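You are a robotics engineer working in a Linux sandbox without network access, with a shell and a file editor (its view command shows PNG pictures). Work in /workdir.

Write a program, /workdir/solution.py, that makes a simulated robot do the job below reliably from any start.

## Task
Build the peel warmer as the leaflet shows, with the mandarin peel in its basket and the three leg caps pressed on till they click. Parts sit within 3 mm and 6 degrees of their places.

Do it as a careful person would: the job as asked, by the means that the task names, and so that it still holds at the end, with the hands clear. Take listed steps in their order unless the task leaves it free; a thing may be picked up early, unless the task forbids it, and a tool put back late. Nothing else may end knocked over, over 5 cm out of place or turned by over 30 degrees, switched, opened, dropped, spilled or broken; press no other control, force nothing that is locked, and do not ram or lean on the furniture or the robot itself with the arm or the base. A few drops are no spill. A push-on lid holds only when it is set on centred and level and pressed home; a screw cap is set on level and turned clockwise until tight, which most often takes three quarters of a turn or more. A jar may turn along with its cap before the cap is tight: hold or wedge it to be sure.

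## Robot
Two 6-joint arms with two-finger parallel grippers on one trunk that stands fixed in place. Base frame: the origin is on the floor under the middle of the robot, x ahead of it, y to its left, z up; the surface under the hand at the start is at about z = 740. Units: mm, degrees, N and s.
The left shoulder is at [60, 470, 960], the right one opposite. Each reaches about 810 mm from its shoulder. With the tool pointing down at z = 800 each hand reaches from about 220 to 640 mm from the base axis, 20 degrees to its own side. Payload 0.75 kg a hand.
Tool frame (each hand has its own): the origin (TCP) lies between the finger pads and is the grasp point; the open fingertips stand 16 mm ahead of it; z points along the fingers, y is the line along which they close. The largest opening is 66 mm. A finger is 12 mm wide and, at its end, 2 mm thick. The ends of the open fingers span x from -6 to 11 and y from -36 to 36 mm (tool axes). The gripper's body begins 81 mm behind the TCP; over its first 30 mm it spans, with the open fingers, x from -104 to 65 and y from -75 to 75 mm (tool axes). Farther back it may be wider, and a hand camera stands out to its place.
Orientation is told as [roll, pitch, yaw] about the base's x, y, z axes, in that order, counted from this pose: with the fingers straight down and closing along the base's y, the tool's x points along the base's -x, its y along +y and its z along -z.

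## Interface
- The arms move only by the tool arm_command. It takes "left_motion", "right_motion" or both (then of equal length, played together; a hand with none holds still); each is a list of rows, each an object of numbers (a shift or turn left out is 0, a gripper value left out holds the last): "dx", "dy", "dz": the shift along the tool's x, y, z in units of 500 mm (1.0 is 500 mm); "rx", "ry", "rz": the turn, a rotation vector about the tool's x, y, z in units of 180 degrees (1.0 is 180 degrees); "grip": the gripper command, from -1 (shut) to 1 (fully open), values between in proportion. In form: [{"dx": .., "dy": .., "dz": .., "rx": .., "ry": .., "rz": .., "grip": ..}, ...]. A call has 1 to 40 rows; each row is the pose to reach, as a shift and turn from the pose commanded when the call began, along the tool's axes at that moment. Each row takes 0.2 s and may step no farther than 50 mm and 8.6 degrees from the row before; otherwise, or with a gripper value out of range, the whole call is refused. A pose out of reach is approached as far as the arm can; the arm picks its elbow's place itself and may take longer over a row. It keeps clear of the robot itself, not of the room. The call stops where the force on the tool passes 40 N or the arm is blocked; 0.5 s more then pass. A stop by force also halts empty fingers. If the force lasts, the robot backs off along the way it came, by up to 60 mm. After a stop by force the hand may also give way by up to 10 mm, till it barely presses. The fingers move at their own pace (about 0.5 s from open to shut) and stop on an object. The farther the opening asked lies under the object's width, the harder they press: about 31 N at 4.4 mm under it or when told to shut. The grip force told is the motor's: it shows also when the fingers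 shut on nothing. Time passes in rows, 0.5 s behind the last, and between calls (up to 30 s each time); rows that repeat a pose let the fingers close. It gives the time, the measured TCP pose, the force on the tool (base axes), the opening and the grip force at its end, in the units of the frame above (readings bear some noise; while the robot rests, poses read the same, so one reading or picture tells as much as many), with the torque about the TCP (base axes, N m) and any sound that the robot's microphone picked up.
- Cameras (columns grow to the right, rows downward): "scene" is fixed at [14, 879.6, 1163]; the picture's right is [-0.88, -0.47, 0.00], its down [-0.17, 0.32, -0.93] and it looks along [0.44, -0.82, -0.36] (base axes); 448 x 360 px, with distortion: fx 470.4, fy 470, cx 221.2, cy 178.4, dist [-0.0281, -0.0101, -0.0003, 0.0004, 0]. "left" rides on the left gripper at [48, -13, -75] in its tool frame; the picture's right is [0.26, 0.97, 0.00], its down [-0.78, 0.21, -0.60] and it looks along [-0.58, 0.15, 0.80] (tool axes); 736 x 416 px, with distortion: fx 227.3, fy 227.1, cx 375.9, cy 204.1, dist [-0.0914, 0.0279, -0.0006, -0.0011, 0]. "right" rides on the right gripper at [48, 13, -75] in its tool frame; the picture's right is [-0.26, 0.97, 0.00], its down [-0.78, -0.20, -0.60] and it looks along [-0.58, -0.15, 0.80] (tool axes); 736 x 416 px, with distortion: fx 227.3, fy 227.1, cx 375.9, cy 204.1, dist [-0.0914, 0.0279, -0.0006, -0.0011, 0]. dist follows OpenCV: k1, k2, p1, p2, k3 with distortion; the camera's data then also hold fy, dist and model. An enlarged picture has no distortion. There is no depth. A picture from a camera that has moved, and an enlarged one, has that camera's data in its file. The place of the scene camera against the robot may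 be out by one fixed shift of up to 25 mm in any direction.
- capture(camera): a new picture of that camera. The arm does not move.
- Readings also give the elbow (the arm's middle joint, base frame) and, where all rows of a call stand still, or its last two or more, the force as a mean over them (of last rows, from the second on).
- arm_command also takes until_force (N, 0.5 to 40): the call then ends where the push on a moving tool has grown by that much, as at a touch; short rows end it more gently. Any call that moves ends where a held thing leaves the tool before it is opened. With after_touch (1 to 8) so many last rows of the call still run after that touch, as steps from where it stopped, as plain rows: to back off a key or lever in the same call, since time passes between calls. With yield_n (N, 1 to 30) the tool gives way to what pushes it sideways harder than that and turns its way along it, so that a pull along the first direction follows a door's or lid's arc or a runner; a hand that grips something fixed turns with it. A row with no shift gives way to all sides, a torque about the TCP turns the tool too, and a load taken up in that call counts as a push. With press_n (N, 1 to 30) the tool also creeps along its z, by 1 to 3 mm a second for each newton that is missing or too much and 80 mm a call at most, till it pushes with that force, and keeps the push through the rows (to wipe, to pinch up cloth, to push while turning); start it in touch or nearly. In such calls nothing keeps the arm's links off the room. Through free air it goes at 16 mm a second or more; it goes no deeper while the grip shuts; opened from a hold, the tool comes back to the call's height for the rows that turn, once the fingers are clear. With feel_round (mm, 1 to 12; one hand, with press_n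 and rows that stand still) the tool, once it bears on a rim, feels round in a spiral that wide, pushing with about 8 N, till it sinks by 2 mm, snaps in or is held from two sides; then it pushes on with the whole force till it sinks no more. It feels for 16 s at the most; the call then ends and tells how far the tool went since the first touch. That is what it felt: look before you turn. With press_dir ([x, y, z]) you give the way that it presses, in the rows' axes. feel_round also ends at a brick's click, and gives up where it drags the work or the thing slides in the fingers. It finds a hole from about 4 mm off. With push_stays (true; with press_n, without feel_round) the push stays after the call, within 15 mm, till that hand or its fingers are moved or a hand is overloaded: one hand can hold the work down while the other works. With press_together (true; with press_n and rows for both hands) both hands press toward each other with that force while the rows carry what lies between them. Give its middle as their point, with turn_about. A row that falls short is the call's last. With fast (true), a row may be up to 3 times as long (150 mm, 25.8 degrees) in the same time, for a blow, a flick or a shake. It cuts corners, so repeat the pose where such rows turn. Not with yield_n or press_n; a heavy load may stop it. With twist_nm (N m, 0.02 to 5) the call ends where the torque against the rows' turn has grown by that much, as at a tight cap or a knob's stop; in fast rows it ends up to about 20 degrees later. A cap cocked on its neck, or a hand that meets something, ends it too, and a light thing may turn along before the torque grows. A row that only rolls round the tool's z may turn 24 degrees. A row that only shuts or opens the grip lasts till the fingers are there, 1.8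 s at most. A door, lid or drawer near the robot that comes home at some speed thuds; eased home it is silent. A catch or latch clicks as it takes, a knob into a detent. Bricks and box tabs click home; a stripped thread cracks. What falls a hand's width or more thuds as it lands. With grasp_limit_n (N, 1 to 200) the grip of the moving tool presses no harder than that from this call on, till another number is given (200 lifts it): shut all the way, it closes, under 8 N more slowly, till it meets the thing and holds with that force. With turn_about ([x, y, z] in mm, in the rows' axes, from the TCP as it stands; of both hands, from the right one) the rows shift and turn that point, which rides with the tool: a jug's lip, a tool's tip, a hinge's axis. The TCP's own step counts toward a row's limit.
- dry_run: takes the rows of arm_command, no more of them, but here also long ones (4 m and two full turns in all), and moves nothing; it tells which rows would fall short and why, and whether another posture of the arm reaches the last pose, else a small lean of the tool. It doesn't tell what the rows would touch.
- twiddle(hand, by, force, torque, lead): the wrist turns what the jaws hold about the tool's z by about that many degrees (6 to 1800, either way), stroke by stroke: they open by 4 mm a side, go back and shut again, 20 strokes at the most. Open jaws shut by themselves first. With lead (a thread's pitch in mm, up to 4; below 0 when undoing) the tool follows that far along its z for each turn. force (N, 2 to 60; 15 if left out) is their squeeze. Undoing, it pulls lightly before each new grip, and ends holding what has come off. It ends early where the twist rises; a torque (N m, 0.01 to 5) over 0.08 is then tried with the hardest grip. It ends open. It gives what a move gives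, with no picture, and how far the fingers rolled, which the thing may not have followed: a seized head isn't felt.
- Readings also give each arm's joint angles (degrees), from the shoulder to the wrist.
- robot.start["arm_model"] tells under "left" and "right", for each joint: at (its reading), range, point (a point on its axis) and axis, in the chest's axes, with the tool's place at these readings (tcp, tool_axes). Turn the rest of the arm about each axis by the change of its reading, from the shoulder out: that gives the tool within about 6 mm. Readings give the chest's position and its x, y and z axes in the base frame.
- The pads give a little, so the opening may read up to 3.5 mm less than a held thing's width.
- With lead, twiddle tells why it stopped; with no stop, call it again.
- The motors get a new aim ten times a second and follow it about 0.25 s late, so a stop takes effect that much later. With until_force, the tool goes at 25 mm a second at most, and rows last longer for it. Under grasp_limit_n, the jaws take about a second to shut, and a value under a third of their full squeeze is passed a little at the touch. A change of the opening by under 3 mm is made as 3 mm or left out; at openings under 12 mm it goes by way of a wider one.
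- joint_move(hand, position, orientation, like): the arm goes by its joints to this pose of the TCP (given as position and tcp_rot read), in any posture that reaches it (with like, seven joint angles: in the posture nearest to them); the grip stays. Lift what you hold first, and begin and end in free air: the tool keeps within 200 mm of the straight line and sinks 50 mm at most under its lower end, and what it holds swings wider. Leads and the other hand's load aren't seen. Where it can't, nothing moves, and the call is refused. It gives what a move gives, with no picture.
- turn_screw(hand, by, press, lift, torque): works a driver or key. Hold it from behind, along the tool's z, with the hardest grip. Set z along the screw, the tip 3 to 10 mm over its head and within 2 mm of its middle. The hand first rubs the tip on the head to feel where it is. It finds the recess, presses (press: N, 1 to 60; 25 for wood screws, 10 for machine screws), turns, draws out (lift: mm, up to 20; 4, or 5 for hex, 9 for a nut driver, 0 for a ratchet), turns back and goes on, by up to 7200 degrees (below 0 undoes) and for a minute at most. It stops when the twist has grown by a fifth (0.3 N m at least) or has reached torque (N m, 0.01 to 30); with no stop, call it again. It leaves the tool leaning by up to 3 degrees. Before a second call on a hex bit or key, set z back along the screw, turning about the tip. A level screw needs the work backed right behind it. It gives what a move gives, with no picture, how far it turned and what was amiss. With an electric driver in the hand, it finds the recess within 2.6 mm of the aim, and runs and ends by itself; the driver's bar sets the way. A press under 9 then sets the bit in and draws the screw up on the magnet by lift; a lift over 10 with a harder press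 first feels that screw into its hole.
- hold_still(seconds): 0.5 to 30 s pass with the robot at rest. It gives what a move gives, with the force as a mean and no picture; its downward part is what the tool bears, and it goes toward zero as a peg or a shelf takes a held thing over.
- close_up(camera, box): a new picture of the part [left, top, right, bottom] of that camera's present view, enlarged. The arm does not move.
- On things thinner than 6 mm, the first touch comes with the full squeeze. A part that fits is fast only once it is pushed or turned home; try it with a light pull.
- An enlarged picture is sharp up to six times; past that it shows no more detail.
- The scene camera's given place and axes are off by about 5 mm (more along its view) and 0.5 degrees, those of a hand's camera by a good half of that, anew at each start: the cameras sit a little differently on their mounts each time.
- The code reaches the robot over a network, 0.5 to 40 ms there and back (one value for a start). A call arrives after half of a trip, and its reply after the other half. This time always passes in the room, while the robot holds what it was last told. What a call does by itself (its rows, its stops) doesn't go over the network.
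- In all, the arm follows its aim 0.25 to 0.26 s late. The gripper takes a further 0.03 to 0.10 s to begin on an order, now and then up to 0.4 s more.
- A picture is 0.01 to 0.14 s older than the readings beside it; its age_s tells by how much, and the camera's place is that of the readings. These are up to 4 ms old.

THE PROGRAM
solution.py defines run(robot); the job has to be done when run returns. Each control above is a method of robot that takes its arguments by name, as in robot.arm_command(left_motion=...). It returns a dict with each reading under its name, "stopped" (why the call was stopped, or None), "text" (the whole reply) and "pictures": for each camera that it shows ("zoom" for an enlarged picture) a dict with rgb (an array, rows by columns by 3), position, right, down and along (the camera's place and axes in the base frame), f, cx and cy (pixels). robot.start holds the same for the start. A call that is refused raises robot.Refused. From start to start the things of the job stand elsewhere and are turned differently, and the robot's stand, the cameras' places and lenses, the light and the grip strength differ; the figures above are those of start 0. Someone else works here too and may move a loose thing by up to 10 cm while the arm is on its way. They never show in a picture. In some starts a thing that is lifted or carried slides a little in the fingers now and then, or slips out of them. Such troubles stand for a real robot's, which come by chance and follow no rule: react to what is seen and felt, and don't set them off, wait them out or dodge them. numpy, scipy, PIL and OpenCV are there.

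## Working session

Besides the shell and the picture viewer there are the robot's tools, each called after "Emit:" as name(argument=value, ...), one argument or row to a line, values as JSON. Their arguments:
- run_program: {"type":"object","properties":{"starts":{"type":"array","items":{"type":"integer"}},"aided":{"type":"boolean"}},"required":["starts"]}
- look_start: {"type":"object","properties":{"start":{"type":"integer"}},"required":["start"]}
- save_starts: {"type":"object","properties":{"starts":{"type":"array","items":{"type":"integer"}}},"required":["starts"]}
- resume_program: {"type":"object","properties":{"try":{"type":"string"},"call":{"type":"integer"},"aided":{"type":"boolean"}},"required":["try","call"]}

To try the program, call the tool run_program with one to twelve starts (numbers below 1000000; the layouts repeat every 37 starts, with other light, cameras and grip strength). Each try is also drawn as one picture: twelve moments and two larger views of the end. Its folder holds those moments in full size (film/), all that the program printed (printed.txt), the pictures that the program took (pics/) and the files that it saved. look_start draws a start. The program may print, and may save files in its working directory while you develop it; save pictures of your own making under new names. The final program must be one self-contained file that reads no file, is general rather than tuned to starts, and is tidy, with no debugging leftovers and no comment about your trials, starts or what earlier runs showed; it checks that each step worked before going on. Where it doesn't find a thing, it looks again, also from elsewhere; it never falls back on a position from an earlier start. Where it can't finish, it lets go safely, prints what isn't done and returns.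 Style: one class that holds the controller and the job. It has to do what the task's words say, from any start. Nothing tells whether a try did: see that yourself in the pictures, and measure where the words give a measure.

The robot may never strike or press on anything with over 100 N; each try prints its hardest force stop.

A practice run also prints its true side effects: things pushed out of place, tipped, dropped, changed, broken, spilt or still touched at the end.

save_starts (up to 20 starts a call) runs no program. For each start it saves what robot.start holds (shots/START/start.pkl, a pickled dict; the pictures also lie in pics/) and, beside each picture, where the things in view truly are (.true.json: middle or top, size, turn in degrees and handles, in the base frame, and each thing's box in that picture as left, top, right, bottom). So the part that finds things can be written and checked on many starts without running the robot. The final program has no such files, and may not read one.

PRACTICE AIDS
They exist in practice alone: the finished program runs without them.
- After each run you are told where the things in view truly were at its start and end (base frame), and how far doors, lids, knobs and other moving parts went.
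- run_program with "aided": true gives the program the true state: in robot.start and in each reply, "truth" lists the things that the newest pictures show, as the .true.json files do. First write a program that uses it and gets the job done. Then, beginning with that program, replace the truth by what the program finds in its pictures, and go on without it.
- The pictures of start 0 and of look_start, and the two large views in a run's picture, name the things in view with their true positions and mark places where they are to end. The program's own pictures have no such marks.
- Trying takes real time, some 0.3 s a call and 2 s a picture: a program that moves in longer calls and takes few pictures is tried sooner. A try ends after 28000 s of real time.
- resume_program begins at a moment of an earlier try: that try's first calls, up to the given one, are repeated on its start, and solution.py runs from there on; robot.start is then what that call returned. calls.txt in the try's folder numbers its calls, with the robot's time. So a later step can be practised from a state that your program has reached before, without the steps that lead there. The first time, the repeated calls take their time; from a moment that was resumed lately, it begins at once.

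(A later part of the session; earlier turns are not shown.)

```bash
cd /workdir && cat src/f_look.py
```

```text
    # ---- Looking

    def photo(self, arm, point=None, radius=None):
        """A view from a hand's camera, enlarged around a point if one is given."""
        if point is None:
            picture = self.robot.capture(camera=arm.hand)["pictures"][arm.hand]
        else:
            box = zoom_box(self.robot.start["pictures"][arm.hand], camera_at(arm, arm.q, arm.trim), point, radius)
            picture = self.robot.close_up(camera=arm.hand, box=box)["pictures"]["zoom"]
        q = solve_joints(arm, self.picture_pose(picture) @ inverse(arm.mount))
        arm.bias += 0.15 * np.clip((forward(arm, q) - forward(arm, arm.q))[:3, 3], -1, 1)
        view = make_view(picture, camera_at(arm, q, arm.trim), finger_hulls(tool_at(arm, q), arm.width))
        view.q = q
        self.set_joints(arm, q)
        return view

    def adjust(self):
        """Fit both arms' joint offsets, sag and camera mounts, and the table's height, to all sightings of the base.
        Gives the worst misfit, as a multiple of what is to be expected."""
        spread = np.r_[np.tile(TRIM_SPREAD, 2), 5.0, 1e3, 1e3, 1e3]
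        prior = np.r_[np.zeros(32), TABLE, self.base.frame[:2, 3], heading(self.base.frame)]

        def misfit(x):
            trims, base = dict(left=x[:16], right=x[16:32]), pose([x[33], x[34], x[32]], about_z(x[35]))
            errors = []
            for arm, q, seen in self.sightings:
                frame = camera_at(arm, q, trims[arm.hand]) @ seen
                errors.append(twist_to(nearest_third(base, frame), frame) / SIGHTING_SPREAD)
            errors = np.ravel(errors)
            return np.r_[errors / (1 + (errors / 3) ** 2) ** 0.25, (x - prior) / spread]

        start = np.r_[self.arms["left"].trim, self.arms["right"].trim, self.table, prior[33:]]
        fit = least_squares(misfit, start, x_scale=np.minimum(spread, 5), max_nfev=15)
        self.arms["left"].trim, self.arms["right"].trim, self.table = fit.x[:16], fit.x[16:32], fit.x[32]
        self.base.frame = pose([fit.x[33], fit.x[34], self.table], about_z(fit.x[35]))
        return np.abs(fit.fun).max()

    def find_fingers(self, arm):
        """Measure where the camera sits against its own fingers."""
        view = self.photo(arm, apply(tool_at(arm, arm.q), 5 * EZ), 32)
        view.frame, view.fingers = arm.eye, ()
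        wire = finger_wire(arm.opening, arm.eye[:3, 3])
        trials = search(view, wire, [pose(depth * EZ) for depth in (-5, 0, 5)], 13, keep=3)
        fit = max((refine(view, wire, trial, (5, 0.5)) for trial in trials), key=lambda f: f.found)
        if fit.found > 0.55:
            arm.eye = inverse(fit.frame) @ arm.eye
        return fit.found > 0.55

    def others(self, thing):
        return [other for other in self.things if other is not thing]

    def close_look(self, arm, thing):
        """A view enlarged around a thing. The ragged peel is best fitted in a coarse one."""
        return self.photo(arm, middle_of(thing), ball_radius(thing.solid) * (3 if thing.kind == "peel" else 1) + 12)

    def track(self, arm, thing, slack, strict=False):
        """Measure the pose of a thing that is about where it is thought to be. Tells whether it was there."""
        body, others = thing, self.others(thing)
        if thing is self.base:
            body, others = self.assembly, [other for other in others if other.kind == "stand" or other.home is None]
        view = self.close_look(arm, body)
        fit = refine(view, body.solid, thing.frame, slack, others, (14,) + BLUR)
        if fit.found < 1.4 * FOUND:
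            trials = [thing.frame]
            if thing is arm.held:
                tool = tool_at(arm, arm.q) @ pose(PAD * EZ)
                droop = unit(np.cross(EY, thing.grip[:3, 2]))
                turns = [0.1 * k * EY for k in range(-6, 7)] + [0.07 * k * droop for k in (-2, -1, 1, 2)]
                trials = [tool @ pose(rotation=turn(vector)) @ inverse(tool) @ thing.frame for vector in turns]
            for trial in search(view, body.solid, trials, 12, others, keep=3):
                fit = max(fit, refine(view, body.solid, trial, slack, others), key=lambda f: f.found)
        if fit.found < FOUND * (0.7 if thing.kind in FAINT and not strict else 1) or fit.count < 20:
            return False
        thing.frame = fit.frame
        if thing is arm.held:
            thing.grip = inverse(tool_at(arm, arm.q)) @ fit.frame
        if thing is self.base:
            self.move_base(fit.frame)
        return True

    def move_base(self, frame):
        self.base.frame = frame
        for thing in self.parts:
            if thing.home is not None:
                thing.frame = frame @ thing.home

    # ---- Finding things

    def overview(self, arm):
        """A wide view with its materials, the table's part of it, and the places on the table that it shows well."""
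        view = self.photo(arm)
        places = GRID[::2, ::2].reshape(-1, 3) + self.table * EZ
        wood = wood_colour(view, places)
        arm.wood = arm.wood if wood is None else wood
        if arm.wood is None:
            raise RuntimeError("the table is not in view")
        view.materials = material_maps(view, arm.wood)
        view.floor = view.materials["wood"] + view.materials["board"]
        view.table = table_mask(view.floor)
        pixels, seen = in_the_clear(view, places)
        near = np.linalg.norm(places - view.frame[:3, 3], axis=1) < 1.45 * (view.frame[2, 3] - self.table) + 30
        view.places = places[seen & near][sample(view.table, pixels[seen & near][None])[0] > 0.5]
        return view

    def map_ground(self, view):
        """Note where a view shows bare table, where boards, and where the foot of the leaflet."""
        cells = GRID + self.table * EZ
        pixels, seen = in_the_clear(view, cells)
        seen &= np.linalg.norm(cells - view.frame[:3, 3], axis=2) < 1.5 * (view.frame[2, 3] - self.table)
        board = sample(view.materials["board"], project(view, cells + BOARD * EZ)[0]) > 0.5
        wood = sample(view.materials["wood"] * view.table, pixels) > 0.5
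        self.ground[seen] = np.where(board, BOARD, np.where(wood, 0, np.nan))[seen]
        self.relief = relief_of(self.ground)
        across = GRID[0, np.isfinite(self.ground).sum(axis=0) > 40, 1]
        self.span = across.min(initial=self.span[0]), across.max(initial=self.span[1])
        white = np.uint8(seen & (sample(view.materials["white"] * view.table, pixels) > 0.5))
        white[GRID[..., 0] < self.base.frame[0, 3] + self.base.solid.radius] = 0
        white = cv2.morphologyEx(white, cv2.MORPH_OPEN, np.ones((3, 3)))
        _, labels, stats, _ = cv2.connectedComponentsWithStats(white)
        for label in 1 + np.flatnonzero((stats[1:, 4] * CELL ** 2 > 4000) & (stats[1:, 2] * CELL > 110)):
            paper = GRID[labels == label]
            foot = paper[paper[:, 0] < paper[:, 0].min() + 30]
            x, right, left = self.leaflet or (np.inf, np.inf, -np.inf)
            if foot[:, 0].min() < x + 30 and abs(np.median(foot[:, 1]) - self.base.frame[1, 3]) < 250:
                self.leaflet = min(x, foot[:, 0].min()), min(right, foot[:, 1].min()), max(left, foot[:, 1].max())

    def candidates(self, view, thing):
        """The likeliest places for the middle of a missing part, by its colour and size, or by its glass rim."""
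        chances, free = sum(view.materials[name] for name in thing.materials), view.floor.copy()
        for other in self.things:
            covered = silhouette(view, other)
            free[covered] = 1
            if other.kind != "stand" and not (thing.fallen and other.kind in ("base", "ring")):
                chances[covered] = 0
        solid, near, found = thing.solid, cv2.blur(chances, (15, 15)), []
        lying = attitudes(thing.kind, True)[1][0][:36:2] if thing.kind == "leg" and thing.fallen else []
        for rotation in [np.eye(3)] + lying if len(view.places) else []:
            places = view.places + EZ * (BOARD / 2 + max(abs(rotation[2, 2]) * solid.height / 2, 8))
            if solid.clear:
                found += best_places(places, rim_likeness(view, solid, places) - 0.25, solid.radius + 25)
            if thing.kind != "ring":
                places = places[sample(near, project(view, places)[0][None])[0] > 0.02]
            if len(places) and (thing.fallen or not solid.clear):
                found += best_places(places, likeness(view, chances, free, solid, rotation, places), solid.radius + 25)
        found.sort(key=lambda candidate: -candidate[0])
        return [place for score, place in found[:3] if score > 0.1]

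    def neighbours(self, thing, middle):
        """The other parts that a part with its middle at some place would be over, under or inside."""
        return [other for other in self.others(thing) if other.kind != "stand" and np.linalg.norm(
            (middle_of(other) - middle)[:2]) < max(17, 0.7 * (other.solid.radius + thing.solid.radius))]

    def is_taken(self, thing, middle):
        """Whether a missing part cannot be at some place. Only one that has been handled can be on another."""
        return thing.frame is None and any(other.kind == thing.kind or not thing.fallen
                                           for other in self.neighbours(thing, middle))

    def identify(self, arm, view, thing, middle):
        """Look closely at a place, and take the part to be there if its outline and its colour fit."""
        if self.is_taken(thing, middle):
            return False
        solid, size = thing.solid, ball_radius(thing.solid)
        reach, least = 10 + 0.3 * size, FOUND * (0.85 if thing.kind in FAINT else 1)
        if thing.frame is None:
            reach = max(reach, 10 + 0.8 * solid.radius)
            least = FOUND + (0.13 if solid.clear and self.neighbours(thing, middle) else 0)
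        close = self.photo(arm, middle, size * (3 if thing.kind == "peel" else 1) + max(20, 0.6 * reach))
        depths, heights = (0.94, 1, 1.06) if reach > 30 else (1,), (-12, 175 if thing.fallen else 30)
        on_top = thing.kind in NESTED and middle[2] > self.table + 80
        fit = recognise(close, thing.kind, middle, reach, self.others(thing), thing.fallen and not on_top, depths,
                        self.table + np.array(heights))
        if fit is None or fit.found < least or self.is_taken(thing, apply(fit.frame, EZ * solid.height / 2)):
            return False
        share = self.colour_share(view, thing, fit.frame)[0]
        if share < 0.15 and not solid.clear:
            return False
        thing.frame, thing.share = fit.frame, share
        off_base = np.linalg.norm((fit.frame - self.base.frame)[:2, 3]) > self.base.solid.radius
        if thing.kind == "leg" and tilt_of(fit.frame) < 10 and off_base:
            self.stands = [stand for stand in self.stands if np.linalg.norm((stand.frame - fit.frame)[:2, 3]) > 30]
            foot = pose([*fit.frame[:2, 3], self.table + BOARD])
            self.stands.append(Record(kind="stand", solid=SHAPES["stand"], frame=foot))
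        return True

    @staticmethod
    def colour_share(view, thing, frame):
        chances = sum(view.materials[name] for name in thing.materials)
        return np.ravel(coverage(view, chances, apply(frame, thing.solid.skin)[None]))

    def look_over(self, arm, point, distances, turn_by=0, slope=0.55):
        """Go to where a point is seen from above, at a slope, and survey the table round it."""
        wanted = about_z(bearing(arm, point) + turn_by) @ unit([slope, 0, -1])
        self.go_look(arm, self.viewpoints(arm, point, distances, leans=range(-30, 51, 10)),
                     lambda o: o.strain + angle(o.sight, wanted) / 5)
        return self.survey(arm)

    def survey(self, arm):
        """Take a wide view: map the ground, notice what has gone, and find what is missing."""
        if arm.opening:
            self.set_fingers(arm, 0)
        view = self.overview(arm)
        self.map_ground(view)
        loose = [thing for thing in self.parts if thing.home is None]
        for thing in loose:
            if thing.frame is not None and well_seen(view.frame, middle_of(thing)):
                share, seen = self.colour_share(view, thing, thing.frame)
                if seen == 1 and share < 0.4 * thing.share and not self.identify(arm, view, thing, middle_of(thing)):
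                    self.lose(thing)
        tried = set()
        for thing in sorted(loose, key=lambda thing: -thing.solid.radius):
            if thing.frame is None and thing.kind not in tried:
                if not any(self.identify(arm, view, thing, place) for place in self.candidates(view, thing)):
                    tried.add(thing.kind)
        return view

    def lose(self, thing):
        thing.last, thing.frame = middle_of(thing), None

    def find(self, wanted):
        """Survey the table until the parts are found, always where it has been searched least, and first round
        where they were last seen."""
        area, lookouts = SEARCH_AREA + self.table * EZ, []
        need = 1.0 + sum(30 * (np.linalg.norm((area - thing.last)[:, :2], axis=1) < 130)
                         for thing in wanted if thing.last is not None) + 2 * (area[:, 0] < self.base.frame[0, 3] + 120)
        for arm, x, y in product(self.arms.values(), range(280, 641, 90), range(0, 521, 130)):
            point = np.array([x, y * np.sign(arm.shoulder[1]), self.table])
            for option in self.viewpoints(arm, point, (350 - wanted[0].attempts % 4 * 30,), range(-50, 51, 25),
                                          range(-30, 31, 15)):
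                option.arm, option.shows = arm, well_seen(option.tool @ arm.eye, area)
                lookouts.append(option)
        for _ in range(14):
            if all(thing.frame is not None for thing in wanted):
                break
            lookouts.sort(key=lambda o: need[o.shows].sum() / (12 + o.strain))
            while self.clearance(lookouts[-1].arm, lookouts[-1].tool) < 28:
                lookouts.pop()
            best = lookouts.pop()
            need[best.shows] *= 0.1
            self.travel(best.arm, best.tool)
            self.survey(best.arm)
        return all(thing.frame is not None for thing in wanted)

    def inspect(self, thing):
        """Find a part if need be, and measure it and its neighbours from near by. Gives the arm that looked."""
        for look in range(4):
            if thing.frame is None and not self.find([thing]):
                break
            middle = middle_of(thing)
            arm = self.arm_for(middle)
            view = self.look_over(arm, middle, (220, 250, 300), *LOOKS[(thing.attempts + look) % len(LOOKS)])
            if thing.frame is None:
                continue
            for other in self.others(thing):
                if other.kind != "stand" and np.linalg.norm(middle_of(other) - middle) < 130 + other.solid.radius:
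                    self.glance(view, other)
            if self.identify(arm, view, thing, middle_of(thing)):
                hull = apply(thing.frame, thing.solid.hull)
                self.dip = np.clip(self.dip + (self.table + self.ground_at(hull) - hull[:, 2]).max(), 0, 6)
                return arm
            if look in (1, 2):
                self.lose(thing)
        thing.fallen = True
        raise RuntimeError("it is not to be seen")

    def glance(self, view, thing):
        """Correct the place of a loose thing by a wide view."""
        if thing.home is None:
            fit = refine(view, thing.solid, thing.frame, (3, 0.5), self.others(thing), (4, 3, 2, 1.3))
            if fit.found > 0.5 and fit.count > 15:
                thing.frame = fit.frame

    def find_base_again(self, arm):
        """Step back to measure the base, with all that is on it. If it has been moved, look round for it."""
        body, middle, start = self.assembly, middle_of(self.assembly), arm.q
        options = self.viewpoints(arm, middle, (220, 260))
        self.go_look(arm, options, lambda o: o.strain + 6 * np.linalg.norm(o.q - start))
        for turn_by in (0, 35, -35, None):
            if self.track(arm, self.base, (3, 0.5)):
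                self.base.last = None
                return
            if turn_by is not None:
                self.base.last = middle
                options = self.viewpoints(arm, middle, (330, 380), [turn_by])
                self.go_look(arm, options, lambda o: o.strain + 10 * o.sight[2])
                view, others = self.photo(arm, middle, 190), [arm.held] * bool(arm.held)
                trials = [body.frame @ pose(rotation=about_z(a)) for a in range(-60, 60, 12)]
                fits = [refine(view, body.solid, trial, (15, 4), others)
                        for trial in search(view, body.solid, trials, 110, others)]
                for fit in sorted(fits, key=lambda f: f.found):
                    if fit.found > FOUND:
                        self.move_base(fit.frame)
        raise RuntimeError("the base is not to be seen")

    def spot_base(self, arm, point, distance):
        """Look for the base round a point of the table. Gives the view and the fit, if it is there."""
        self.go_look(arm, self.viewpoints(arm, point, (distance,)), lambda o: o.strain + 5 * o.sight[2])
        self.base.frame = None
        for place in self.candidates(self.overview(arm), self.base):
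            view = self.photo(arm, place, 130)
            fit = recognise(view, "base", place, 30, depths=(0.92, 0.96, 1, 1.04, 1.08))
            if fit is not None and fit.found > FOUND:
                return view, fit
        return None, None

    def find_base(self, arm, distance):
        """Look for the base before the arm's errors are known. Look straight at it if the view cuts it off."""
        for x, y in ((490, 0), (400, 0), (580, 0), (490, 150), (490, -150)):
            view, fit = self.spot_base(arm, np.array([x, y, self.table]), distance)
            if fit and not inside(view, project(view, apply(fit.frame, self.base.solid.hull))[0]).all():
                view, fit = self.spot_base(arm, np.r_[fit.frame[:2, 3], self.table], distance)
            if fit:
                return view, fit
        raise RuntimeError("the base is not to be seen")

    def calibrate(self, arm, distance):
        """Sight the base from all round, to learn where the arm truly is. Tells whether the sightings agree."""
        view, fit = self.find_base(arm, distance)
        self.base.frame, visited = pose([*fit.frame[:2, 3], self.table], about_z(heading(fit.frame))), []
        while True:
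            visited.append(view.q)
            if fit is not None and fit.found > FOUND:
                self.sightings.append((arm, view.q, inverse(view.frame) @ fit.frame))
                if self.adjust() > 6.5:
                    return False
            if len(visited) == 7:
                return sum(seen is arm for seen, *_ in self.sightings) >= 5
            middle, lowest = middle_of(self.base), self.table + (210 if len(visited) < 2 else 165)
            options = self.viewpoints(arm, middle, (230, 280, 340), range(-40, 41, 20), range(10, 51, 10), (-50, 0, 50))
            options = [o for o in options if o.tool[2, 3] > lowest and o.strain < 2.5]
            self.go_look(arm, options, lambda o: o.strain - novelty(o.q, visited))
            view = self.photo(arm, middle, 110)
            trials = [shifted(self.base.frame, (middle - view.frame[:3, 3]) * k) for k in (-0.03, 0, 0.03)]
            fit = max((refine(view, self.base.solid, trial, (20, 10))
                       for trial in search(view, self.base.solid, trials, 30)), key=lambda f: f.found, default=None)

    def get_ready(self):
        for arm in self.arms.values():
            self.take_aim(arm)
        for arm in self.arms.values():
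            self.park(arm)
        for arm in self.arms.values():
            self.set_fingers(arm, 40)
            for x, y in ((400, 450), (450, 300), (330, 0)):
                point = np.array([x, y * np.sign(arm.shoulder[1]), self.table])
                self.go_look(arm, self.viewpoints(arm, point, (380,)), lambda o: o.strain + 5 * o.sight[2])
                if self.find_fingers(arm):
                    break
            else:
                raise RuntimeError("the fingers are not to be seen")
            self.set_fingers(arm, 0)
        for distance in (380, 340, 400, 360, 320):
            if all(self.calibrate(arm, distance) for arm in self.arms.values()):
                return
            self.sightings, self.table = [], TABLE
            for arm in self.arms.values():
                arm.trim = np.zeros(16)
        raise RuntimeError("the sightings of the base do not agree")
```

```bash
cd /workdir && cat src/f_plan.py src/d_grip.py src/c_shapes.py tools/hooks.py
```

```text
    # ---- Paths

    def ground_at(self, points):
        """The ground's height over the table, less the dip that the last inspected part has shown."""
        cells = np.round((points[:, :2] - GRID[0, 0, :2]) / CELL).astype(int)
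        return self.relief[tuple(np.clip(cells, 0, np.array(self.relief.shape) - 1).T)] - self.dip

    def gaps(self, tool, opening, held=None, skip=(), floor=-np.inf):
        """The distances, up to 30 mm, from the hand and what it holds to the robot's platform, the table's ends,
        the ground or a floor above it, the leaflet and each thing."""
        points = np.concatenate([*both_fingers(FINGER, opening), BODY])
        if held is not None:
            points = np.r_[points, np.c_[apply(held.grip, held.solid.hull), np.zeros(len(held.solid.hull))]]
        points, margins = apply(tool, points[:, :3]), points[:, 3]
        height = points[:, 2] - self.table
        inboard = np.minimum(points[:, 1] - self.span[0], self.span[1] - points[:, 1])
        off_platform = (points - self.arms["left"].shoulder - PLATFORM_EDGE)[:, ::2].max(axis=1)
        off_ground = height - np.maximum(self.ground_at(points), floor)
        gaps = [(gap - margins).min() for gap in (off_platform, inboard, off_ground)]
        if self.leaflet is not None:
            foot, right, left = self.leaflet
            beside = np.maximum(right - points[:, 1], points[:, 1] - left)
            gaps.append((np.maximum(foot + 0.55 * height - points[:, 0], beside) - margins).min())
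        for thing in self.things:
            if thing is held or any(thing is other for other in skip):
                continue
            local, solid = apply(inverse(thing.frame), points), thing.solid
            rough = np.max([np.hypot(*local[:, :2].T) - solid.radius, local[:, 2] - solid.height, -local[:, 2]], 0)
            near = rough - margins < 30
            if near.any():
                gaps.append((distance_to(solid, thing.frame, points[near]) - margins[near]).min())
        return np.minimum(gaps, 30)

    def clearance(self, arm, tool, floor=-np.inf):
        return self.gaps(tool, max(arm.opening, arm.width), arm.held, floor=floor).min()

    def effort(self, arm, tool, opening, rise=0.0, skip=(), leeway=0.0):
        """How awkward and how crowded it is to bring the open fingers to a pose and away again."""
        postures = [joints_for(arm, way) for way in (tool, backed(tool, 60), shifted(tool, rise * EZ))]
        cost = max(strain(q) for q in postures)
        if cost > 10 + 2 * leeway or np.abs(postures[0] - postures[1]).max() > 0.9:
            return np.inf
        gaps = self.gaps(tool, opening, skip=skip) + leeway
        on_the_way = (self.gaps(backed(tool, distance), opening, skip=skip).min() for distance in (12, 30, 55))
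        if gaps.min() < 0.3 or any(gap + leeway < 1 for gap in on_the_way):
            return np.inf
        return cost + (8 / (gaps + 1) - 0.25).sum()

    def raised(self, arm, q, height):
        """The posture with the tool at least this high, drawn in toward the shoulder as far as that needs."""
        tool = tool_at(arm, q)
        if tool[2, 3] >= height:
            return q
        tool[2, 3] = height
        inward = unit((arm.shoulder - tool[:3, 3] + 200 * tool[:3, 2]) * [1, 1, 0])
        for distance in range(0, 200, 10):
            lifted = joints_for(arm, shifted(tool, distance * inward))
            if lifted[2] > min(q[2], np.radians(25)):
                break
        return np.clip(lifted, JOINT_LOW, JOINT_HIGH)

    def route(self, arm, goal):
        """Joint waypoints to a posture: up, across and down, as low as leaves room. While a part is missing,
        the way passes over its height."""
        def least(a, b):
            count = int(np.abs(b - a).max() / np.radians(3)) + 2
            return min(self.clearance(arm, tool_at(arm, a + (b - a) * k / count), floor) for k in range(1, count))

        floor = max((BOARD + thing.solid.height for thing in self.parts if thing.frame is None), default=-np.inf)
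        lowest = max(0, floor + 40 + (arm.held.solid.height if arm.held else 0))
        wanted, best = min(8, *(self.clearance(arm, tool_at(arm, q)) for q in (arm.q, goal))) + 12, (-np.inf, None)
        for height in (lowest, *range(max(60, int(lowest) + 30), 380, 30)):
            up, over = (self.raised(arm, q, self.table + height) for q in (arm.q, goal))
            if height > lowest and up is arm.q and over is goal:
                continue
            gap = least(up, over)
            path = [q for q in (up, over) if q is not arm.q and q is not goal] + [goal]
            if gap >= wanted:
                return path
            best = max(best, (gap, path), key=lambda option: option[0])
        return best[1]

    def travel(self, arm, tool, rest=3):
        for other in self.arms.values():
            if other is not arm:
                self.park(other)
        self.drive(arm, self.route(arm, joints_for(arm, tool)), 30 if arm.held else 45, rest)

    def slide(self, arm, tool, pace=15.0, rest=1):
        """Move the fingers along a straight line to a pose."""
        start = tool_at(arm, arm.q)
        twist = twist_to(start, tool)
        count = int(np.linalg.norm(twist[:3]) / 20) + 1
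        self.drive(arm, [joints_for(arm, nudged(start, twist * k / count)) for k in range(1, count + 1)], pace, rest)

    def park(self, arm):
        if not arm.parked:
            rest = pose([arm.shoulder[0] + 230, arm.shoulder[1], self.table + 300], TOOL_DOWN)
            self.drive(arm, self.route(arm, joints_for(arm, rest)), rest=0)
            arm.parked = True

    def viewpoints(self, arm, point, distances, turns=range(-90, 91, 15), leans=range(-10, 51, 10), spins=(0,)):
        """Reachable poses from which the hand's camera sees a point clear of the fingers."""
        ray = arm.eye[:3, :3] @ unit([0, -0.5, 1])
        for distance, yaw, lean, spin in product(distances, turns, leans, spins):
            rotation = leaning(bearing(arm, point) + yaw, lean) @ about_z(spin)
            tool = pose(point - rotation @ (distance * ray + arm.eye[:3, 3]), rotation)
            q = joints_for(arm, tool)
            if strain(q) < 8:
                yield Record(tool=tool, q=q, sight=rotation @ ray, distance=distance, strain=strain(q))

    def go_look(self, arm, options, cost):
        """Go to the viewpoint of least cost that leaves the hand enough room."""
        for option in sorted(options, key=cost):
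            if self.clearance(arm, option.tool) >= 28:
                return self.travel(arm, option.tool)
        raise RuntimeError("no place to look from")

    def arm_for(self, point):
        return min(self.arms.values(), key=lambda arm: np.linalg.norm(arm.shoulder - point))


# ---- The gripper

def finger_section(z, x_low, x_high, thickness):
    """Corners of a finger's cross-section, with y counted outward from the pad at the tip. The pads toe in."""
    inner = 0.102 * (16 - z)
    return [(x, y, z) for x in (x_low, x_high) for y in (inner, inner + thickness)]


def block(x, y, z):
    return [(a, b, c) for a in x for b in y for c in z]


def cloud(corners, spacing):
    """Points over the outside of a body between two four-cornered sections."""
    first, second = np.reshape(corners, (2, 2, 2, 3)).astype(float)
    counts = [int(np.ceil(np.linalg.norm(d, axis=-1).max() / spacing)) + 1
              for d in (second - first, np.r_[first[1] - first[0], second[1] - second[0]], second[:, 1] - second[:, 0])]
    u, v, w = (g.reshape(-1, 1) for g in np.meshgrid(*(np.linspace(0, 1, n) for n in counts)))
    box = first[..., None, :] * (1 - u) + second[..., None, :] * u
    side = box[0] * (1 - v) + box[1] * v
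    points = (side[0] * (1 - w) + side[1] * w)[(np.c_[u, v, w] % 1 == 0).any(axis=1)]
    return np.c_[points, np.full(len(points), 0.3 * spacing)]


TIP, KNUCKLE = finger_section(16, -5.03, 5.03, 1.63), finger_section(-5, -12.7, 9, 9.2)
WAIST, BULGE = finger_section(-33, -23, 14.3, 18.8), finger_section(-44, -27, 22, 23.5)
ROOT, SLIDER = finger_section(-56, -28, 22, 25), finger_section(-76, -23, 16, 23)
FINGER = np.r_[cloud(TIP + KNUCKLE, 3) - [0, 0, 0, 0.9], cloud(KNUCKLE + WAIST, 7), cloud(BULGE + SLIDER, 14)]
BODY = np.concatenate([cloud(block(*box), 16) for box in (
    ((-23, 18), (-78, 78), (-76, -105)), ((22, 60), (-22, 22), (-70, -92)), ((-104, -30), (-26, 26), (-90, -130)),
    ((-26, 26), (-26, 26), (-110, -230)))])


def tip_offset(opening):
    return max(0.0, opening / 2 - 0.1)


def both_fingers(points, opening):
    outward = np.array(points, float)
    outward[:, 1] += tip_offset(opening)
    mirrored = outward.copy()
    mirrored[:, 1] *= -1
    return outward, mirrored


def finger_hulls(tool, opening, margin=1.0):
    """The fingers as convex bodies that hide things from the hand's camera."""
    return [ConvexHull(apply(tool, corners)).equations - [0, 0, 0, margin]
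            for piece in (TIP + WAIST, WAIST + BULGE + ROOT + SLIDER) for corners in both_fingers(piece, opening)]


def finger_wire(opening, eye):
    """The straight edges of both fingers that the hand's camera sees."""
    ends = [(TIP[0], TIP[2]), (TIP[0], WAIST[0]), (TIP[2], WAIST[2]), (TIP[3], WAIST[3])]
    ends += [((-1.33, 1.8, -1.55), prong) for prong in ((5.25, 5.35, -36.3), (-17.8, 6.4, -46.6))]
    points, tangents = [], []
    for a, b in np.array(ends, float):
        steps = np.arange(0.5, np.linalg.norm(b - a), 0.8)[:, None]
        for side, sign in zip(both_fingers(a + steps * unit(b - a), opening), (1, -1)):
            points.append(side)
            tangents.append(np.tile(unit(b - a) * [1, sign, 1], (len(side), 1)))
    points, tangents = np.concatenate(points), np.concatenate(tangents)
    seen = ~np.any([hidden_by_hull(hull, points, eye) for hull in finger_hulls(np.eye(4), opening, -0.15)], axis=0)
    return Record(wire=(points[seen], tangents[seen], np.ones(seen.sum())), members=(), radius=25.0, height=20.0)


def distance_to(solid, frame, points):
    """Signed distances from points to a solid."""
    local = apply(inverse(frame), points)
    ox, oy, r0, z0, r1, z1 = solid.faces.T[:6]
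    dr, dz = r1 - r0, z1 - z0
    u, w = np.hypot(local[:, :1] - ox, local[:, 1:2] - oy) - r0, local[:, 2:] - z0
    along = np.clip((u * dr + w * dz) / (dr * dr + dz * dz), 0, 1)
    distance = np.hypot(u - along * dr, w - along * dz).min(axis=1)
    beneath = ((u >= 0) != (u >= dr)) & ((u * dz - w * dr) * dr > 0)
    return np.where((beneath * np.sign(dr)).sum(axis=1) < 0, -distance, distance)


# ---- The kit

AXIS = [(0, 0)]
SOCKETS = [(62 * np.cos(a), 62 * np.sin(a)) for a in np.radians([0, 120, 240])]
SHAPES = {
    "base": shape((AXIS, [(0, 0), (79.8, 0), (79.8, 10, .3), (78.2, 12, .3), (0, 12)]),
                  (SOCKETS, [(5.1, 12), (11.9, 12, .3), (10.4, 30, .7), (6, 30, .5), (5.1, 28.6, .7)]),
                  (AXIS, [(0, 12), (3.6, 12, .5), (3.6, 15.6), (2.5, 17.5), (0, 17.5)]),
                  (AXIS, [(29.9, 12), (33.8, 12), (33.8, 15.2), (32.8, 16.2), (30.9, 16.2), (29.9, 15.2)])),
    "holder": shape((AXIS, [(4.5, 1.3), (5.6, 0, .5), (23.5, 0), (24, .6), (24, 12, .4), (21, 12, .5), (20, 11, .5),
                            (20, 7, .3), (4.5, 7, 1)])),
    "tealight": shape((AXIS, [(0, 0), (18, 0), (19, 1), (19, 15.2), (18.75, 16, 1), (0, 16)])),
    "chimney": shape((AXIS, [(25.9, 0, 1), (29, 0, 1), (29, 52.1, 1), (25.9, 52.1, 1)]), clear=True),
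    "leg": shape((AXIS, [(0, 0), (3.8, 0, .5), (4.9, 1.4, .5), (4.9, 18), (7.5, 18, .7), (7.5, 99.8, 1), (4, 99.8, .5),
                         (4, 116.6, .7), (1.9, 119, .7), (0, 119)])),
    "stand": shape((AXIS, [(5.1, 0), (13.5, 0), (11, 18, .5), (5.1, 18, .5)])),
    "ring": shape((AXIS, [(43.1, 0, .3), (54.15, 0), (54.15, 8, .5), (44, 8, .3), (43.1, 7.1, .3)]),
                  (SOCKETS, [(4.8, 1.3), (5.9, 0), (10.65, 0), (10.65, 8, .3), (4.8, 8, .8)])),
    "cap": shape((AXIS, [(4.15, 1, .7), (5.15, 0, .5), (7, 0, .3), (9, 2.9, .3), (9, 11, .5), (7, 15, .5), (3, 18, .5),
                         (0, 18), (0, 13), (4.15, 13)])),
    "pot": shape((AXIS, [(0, 0), (36.8, 0), (41.9, 4.1), (41.9, 38.2), (50, 38.2, .3), (50, 40.8, .7), (41.9, 40.8, .3),
                         (41.9, 56, 1), (39.1, 56, 1), (39.1, 2.7, .4), (0, 2.7)])),
    "basket": shape((AXIS, [(0, 0), (28.9, 0), (30.3, 2.5), (30.3, 23.8), (38.3, 30.8), (38.3, 36.2), (43, 36.2),
                            (43, 49, 1), (40.3, 49, 1), (40.3, 38.8, .3), (35.1, 38.8, .7), (35.1, 31, .7),
                            (28.1, 24, .7), (28.1, 2), (0, 2)])),
    "peel": shape((AXIS, [(12.5, 0), (15.3, 0), (17.4, 5), (18, 10), (17.4, 15), (15.3, 20, 1), (12.5, 20, 1),
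                          (15, 10)])),
    "lid": shape((AXIS, [(0, 0), (38.7, 0), (39.6, 1.1), (39.6, 5.7, 1), (26.2, 11.8, .4), (5.8, 14.6), (5.8, 20),
                         (7.9, 20), (10, 22), (10, 30.9, .5), (8, 33, .5), (0, 33)])),
}


def part(name, materials, hold, width, squeeze, mate, seat, entry, entered):
    return Record(name=name, materials=materials, hold=hold, width=width, squeeze=squeeze, mate=mate, seat=seat,
                  entry=entry, entered=entered, gap=min(7, (66 - width) / 2))


# In the leaflet's order. Where the fingers hold a part (radius, height), its width there and the squeeze it bears;
# the part that it goes onto and the height of its seat; how far above the seat it first meets anything, and how far
# above the seat it is surely on its way in.
PARTS = {
    "base": part("base", ["black"], (0, 25), 22, 200, None, 0, 0, 0),
    "holder": part("tealight holder", ["teal"], (0, 11), 48, 20, "base", 12, 6, 2.5),
    "tealight": part("tealight", ["white"], (0, 13.5), 38, 8, "holder", 19, 5, 2.5),
    "chimney": part("glass chimney", ["grey", "white"], (0, 42), 58, 15, "base", 12, 24, 2.2),
    "leg": part("leg", ["brass", "orange"], (0, 82), 15, 200, "base", 12, 18, 9),
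    "ring": part("pot ring", ["black"], (48.5, 7.5), 11.3, 200, "base", 112, 19, 8),
    "cap": part("leg cap", ["red"], (0, 8.5), 18, 200, "ring", 120, 11, 7),
    "pot": part("copper pot", ["copper"], (40.5, 51), 2.8, 200, "ring", 81.8, 38, 10),
    "basket": part("steeping basket", ["grey", "white"], (41.6, 47), 2.7, 200, "pot", 101.6, 36, 3),
    "peel": part("mandarin peel", ["orange", "copper"], (0, 13), 34, 4, "basket", 103.6, 47, 7),
    "lid": part("copper lid", ["copper"], (0, 27), 20, 200, "basket", 140.4, 9, 4),
}


import pickle, time, io
class Spy:
    """development only: logs every call"""
    def __init__(s,robot): s._r=robot; s.log=[]; s.start=robot.start; s.Refused=robot.Refused; s.tag=''; s.job=None; s.stack=[]
    def __getattr__(s,n):
        f=getattr(s._r,n)
        def g(**k):
            r=f(**k)
            d={a:b for a,b in r.items() if a not in('text','pictures') and not a.startswith('chest')}
            d['pictures']={c:{a:(cv2.imencode('.jpg',b[...,::-1],[1,96,cv2.IMWRITE_JPEG_SAMPLING_FACTOR,cv2.IMWRITE_JPEG_SAMPLING_FACTOR_444])[1] if a=='rgb' else b) for a,b in p.items()} for c,p in r.get('pictures',{}).items()}
            d.update(call=n,args={a:b for a,b in k.items() if 'motion' not in a},tag=s.tag,stack=s.stack,text=None); s.log.append(d); s.last=r
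            return r
        return g
    def note(s,**k): s.log[-1].update(k)
    def save(s): pickle.dump(s.log,open('log.pkl','wb'))

def spy(robot):
    r=Spy(robot); SPY.append(r); j=PeelWarmerJob(r); photo,send=j.photo,j.send
    def ph(arm,*a,**k):
        v=photo(arm,*a,**k); r.note(h=arm.hand,cam=v.frame.copy(),tool=tool_at(arm,v.q),q=v.q,op=arm.width,table=j.table,
            asm=[(t.kind,t.home) for t in j.parts if t.home is not None],things=[(t.kind,None if t.frame is None else t.frame.copy()) for t in j.things],held=arm.held and (arm.held.kind,arm.held.grip.copy())); return v
    def se(arm,*a,**k):
        q0=arm.q; aim0=arm.aim; o=send(arm,*a,**k); r.note(h=arm.hand,aim=arm.aim,aims=[aim0]+list(a[0]),sendargs=(a[1:],k),q=arm.q,q0=q0,tool=tool_at(arm,arm.q),way=arm.way.copy()); return o
    j.photo,j.send=ph,se
    def wrap(name,note):
        f=getattr(j,name)
        def g(*a,**k):
            n=len(r.log); old=r.stack; r.stack=old+[name]
            try: o=f(*a,**k)
            finally: r.stack=old
            note(o,*a,**k); return o
        setattr(j,name,g)
    def tr(o,arm,thing,*a,**k): r.note(track=(thing.kind,o,thing.frame.copy(),None if thing.grip is None else thing.grip.copy(),LAST[0].found,LAST[0].count,thing is arm.held))
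    def st(o,arm,tool,point=PAD*EZ,slack=1,push=0): r.note(steer=(o,apply(tool,point),push))
    wrap('track',tr); wrap('steer',st)
    for n in('inspect','pick','put_on','lower','press','let_go','settle','recover','survey','find','centre','travel','slide','grip_at','put_down','press_cap','peel_is_in','find_base_again'): wrap(n,lambda *a,**k:0)
    m=j.mount
    def mo(thing): r.tag=thing.kind+(str(SOCKETS.index(thing.place)) if thing.place in SOCKETS else ''); return m(thing)
    gc=j.get_clear
    def snap():
        keep=('arms','dip','table','ground','relief','span','leaflet','parts','base','stands')
        n=sum('snap' in d for d in r.log)
        if n<8: r.note(snap=pickle.dumps({k:getattr(j,k) for k in keep}))
        return gc()
    j.get_clear=snap
    j.mount=mo
    return r,j
_rec=recognise
def recognise(view,kind,middle,*a,**k):
    f=_rec(view,kind,middle,*a,**k); SPY[0].note(rec=(kind,middle,f and (f.frame,f.found,f.count))); return f
SPY=[]

_ref=refine; LAST=[None]
def refine(*a,**k):
    LAST[0]=_ref(*a,**k); return LAST[0]
```

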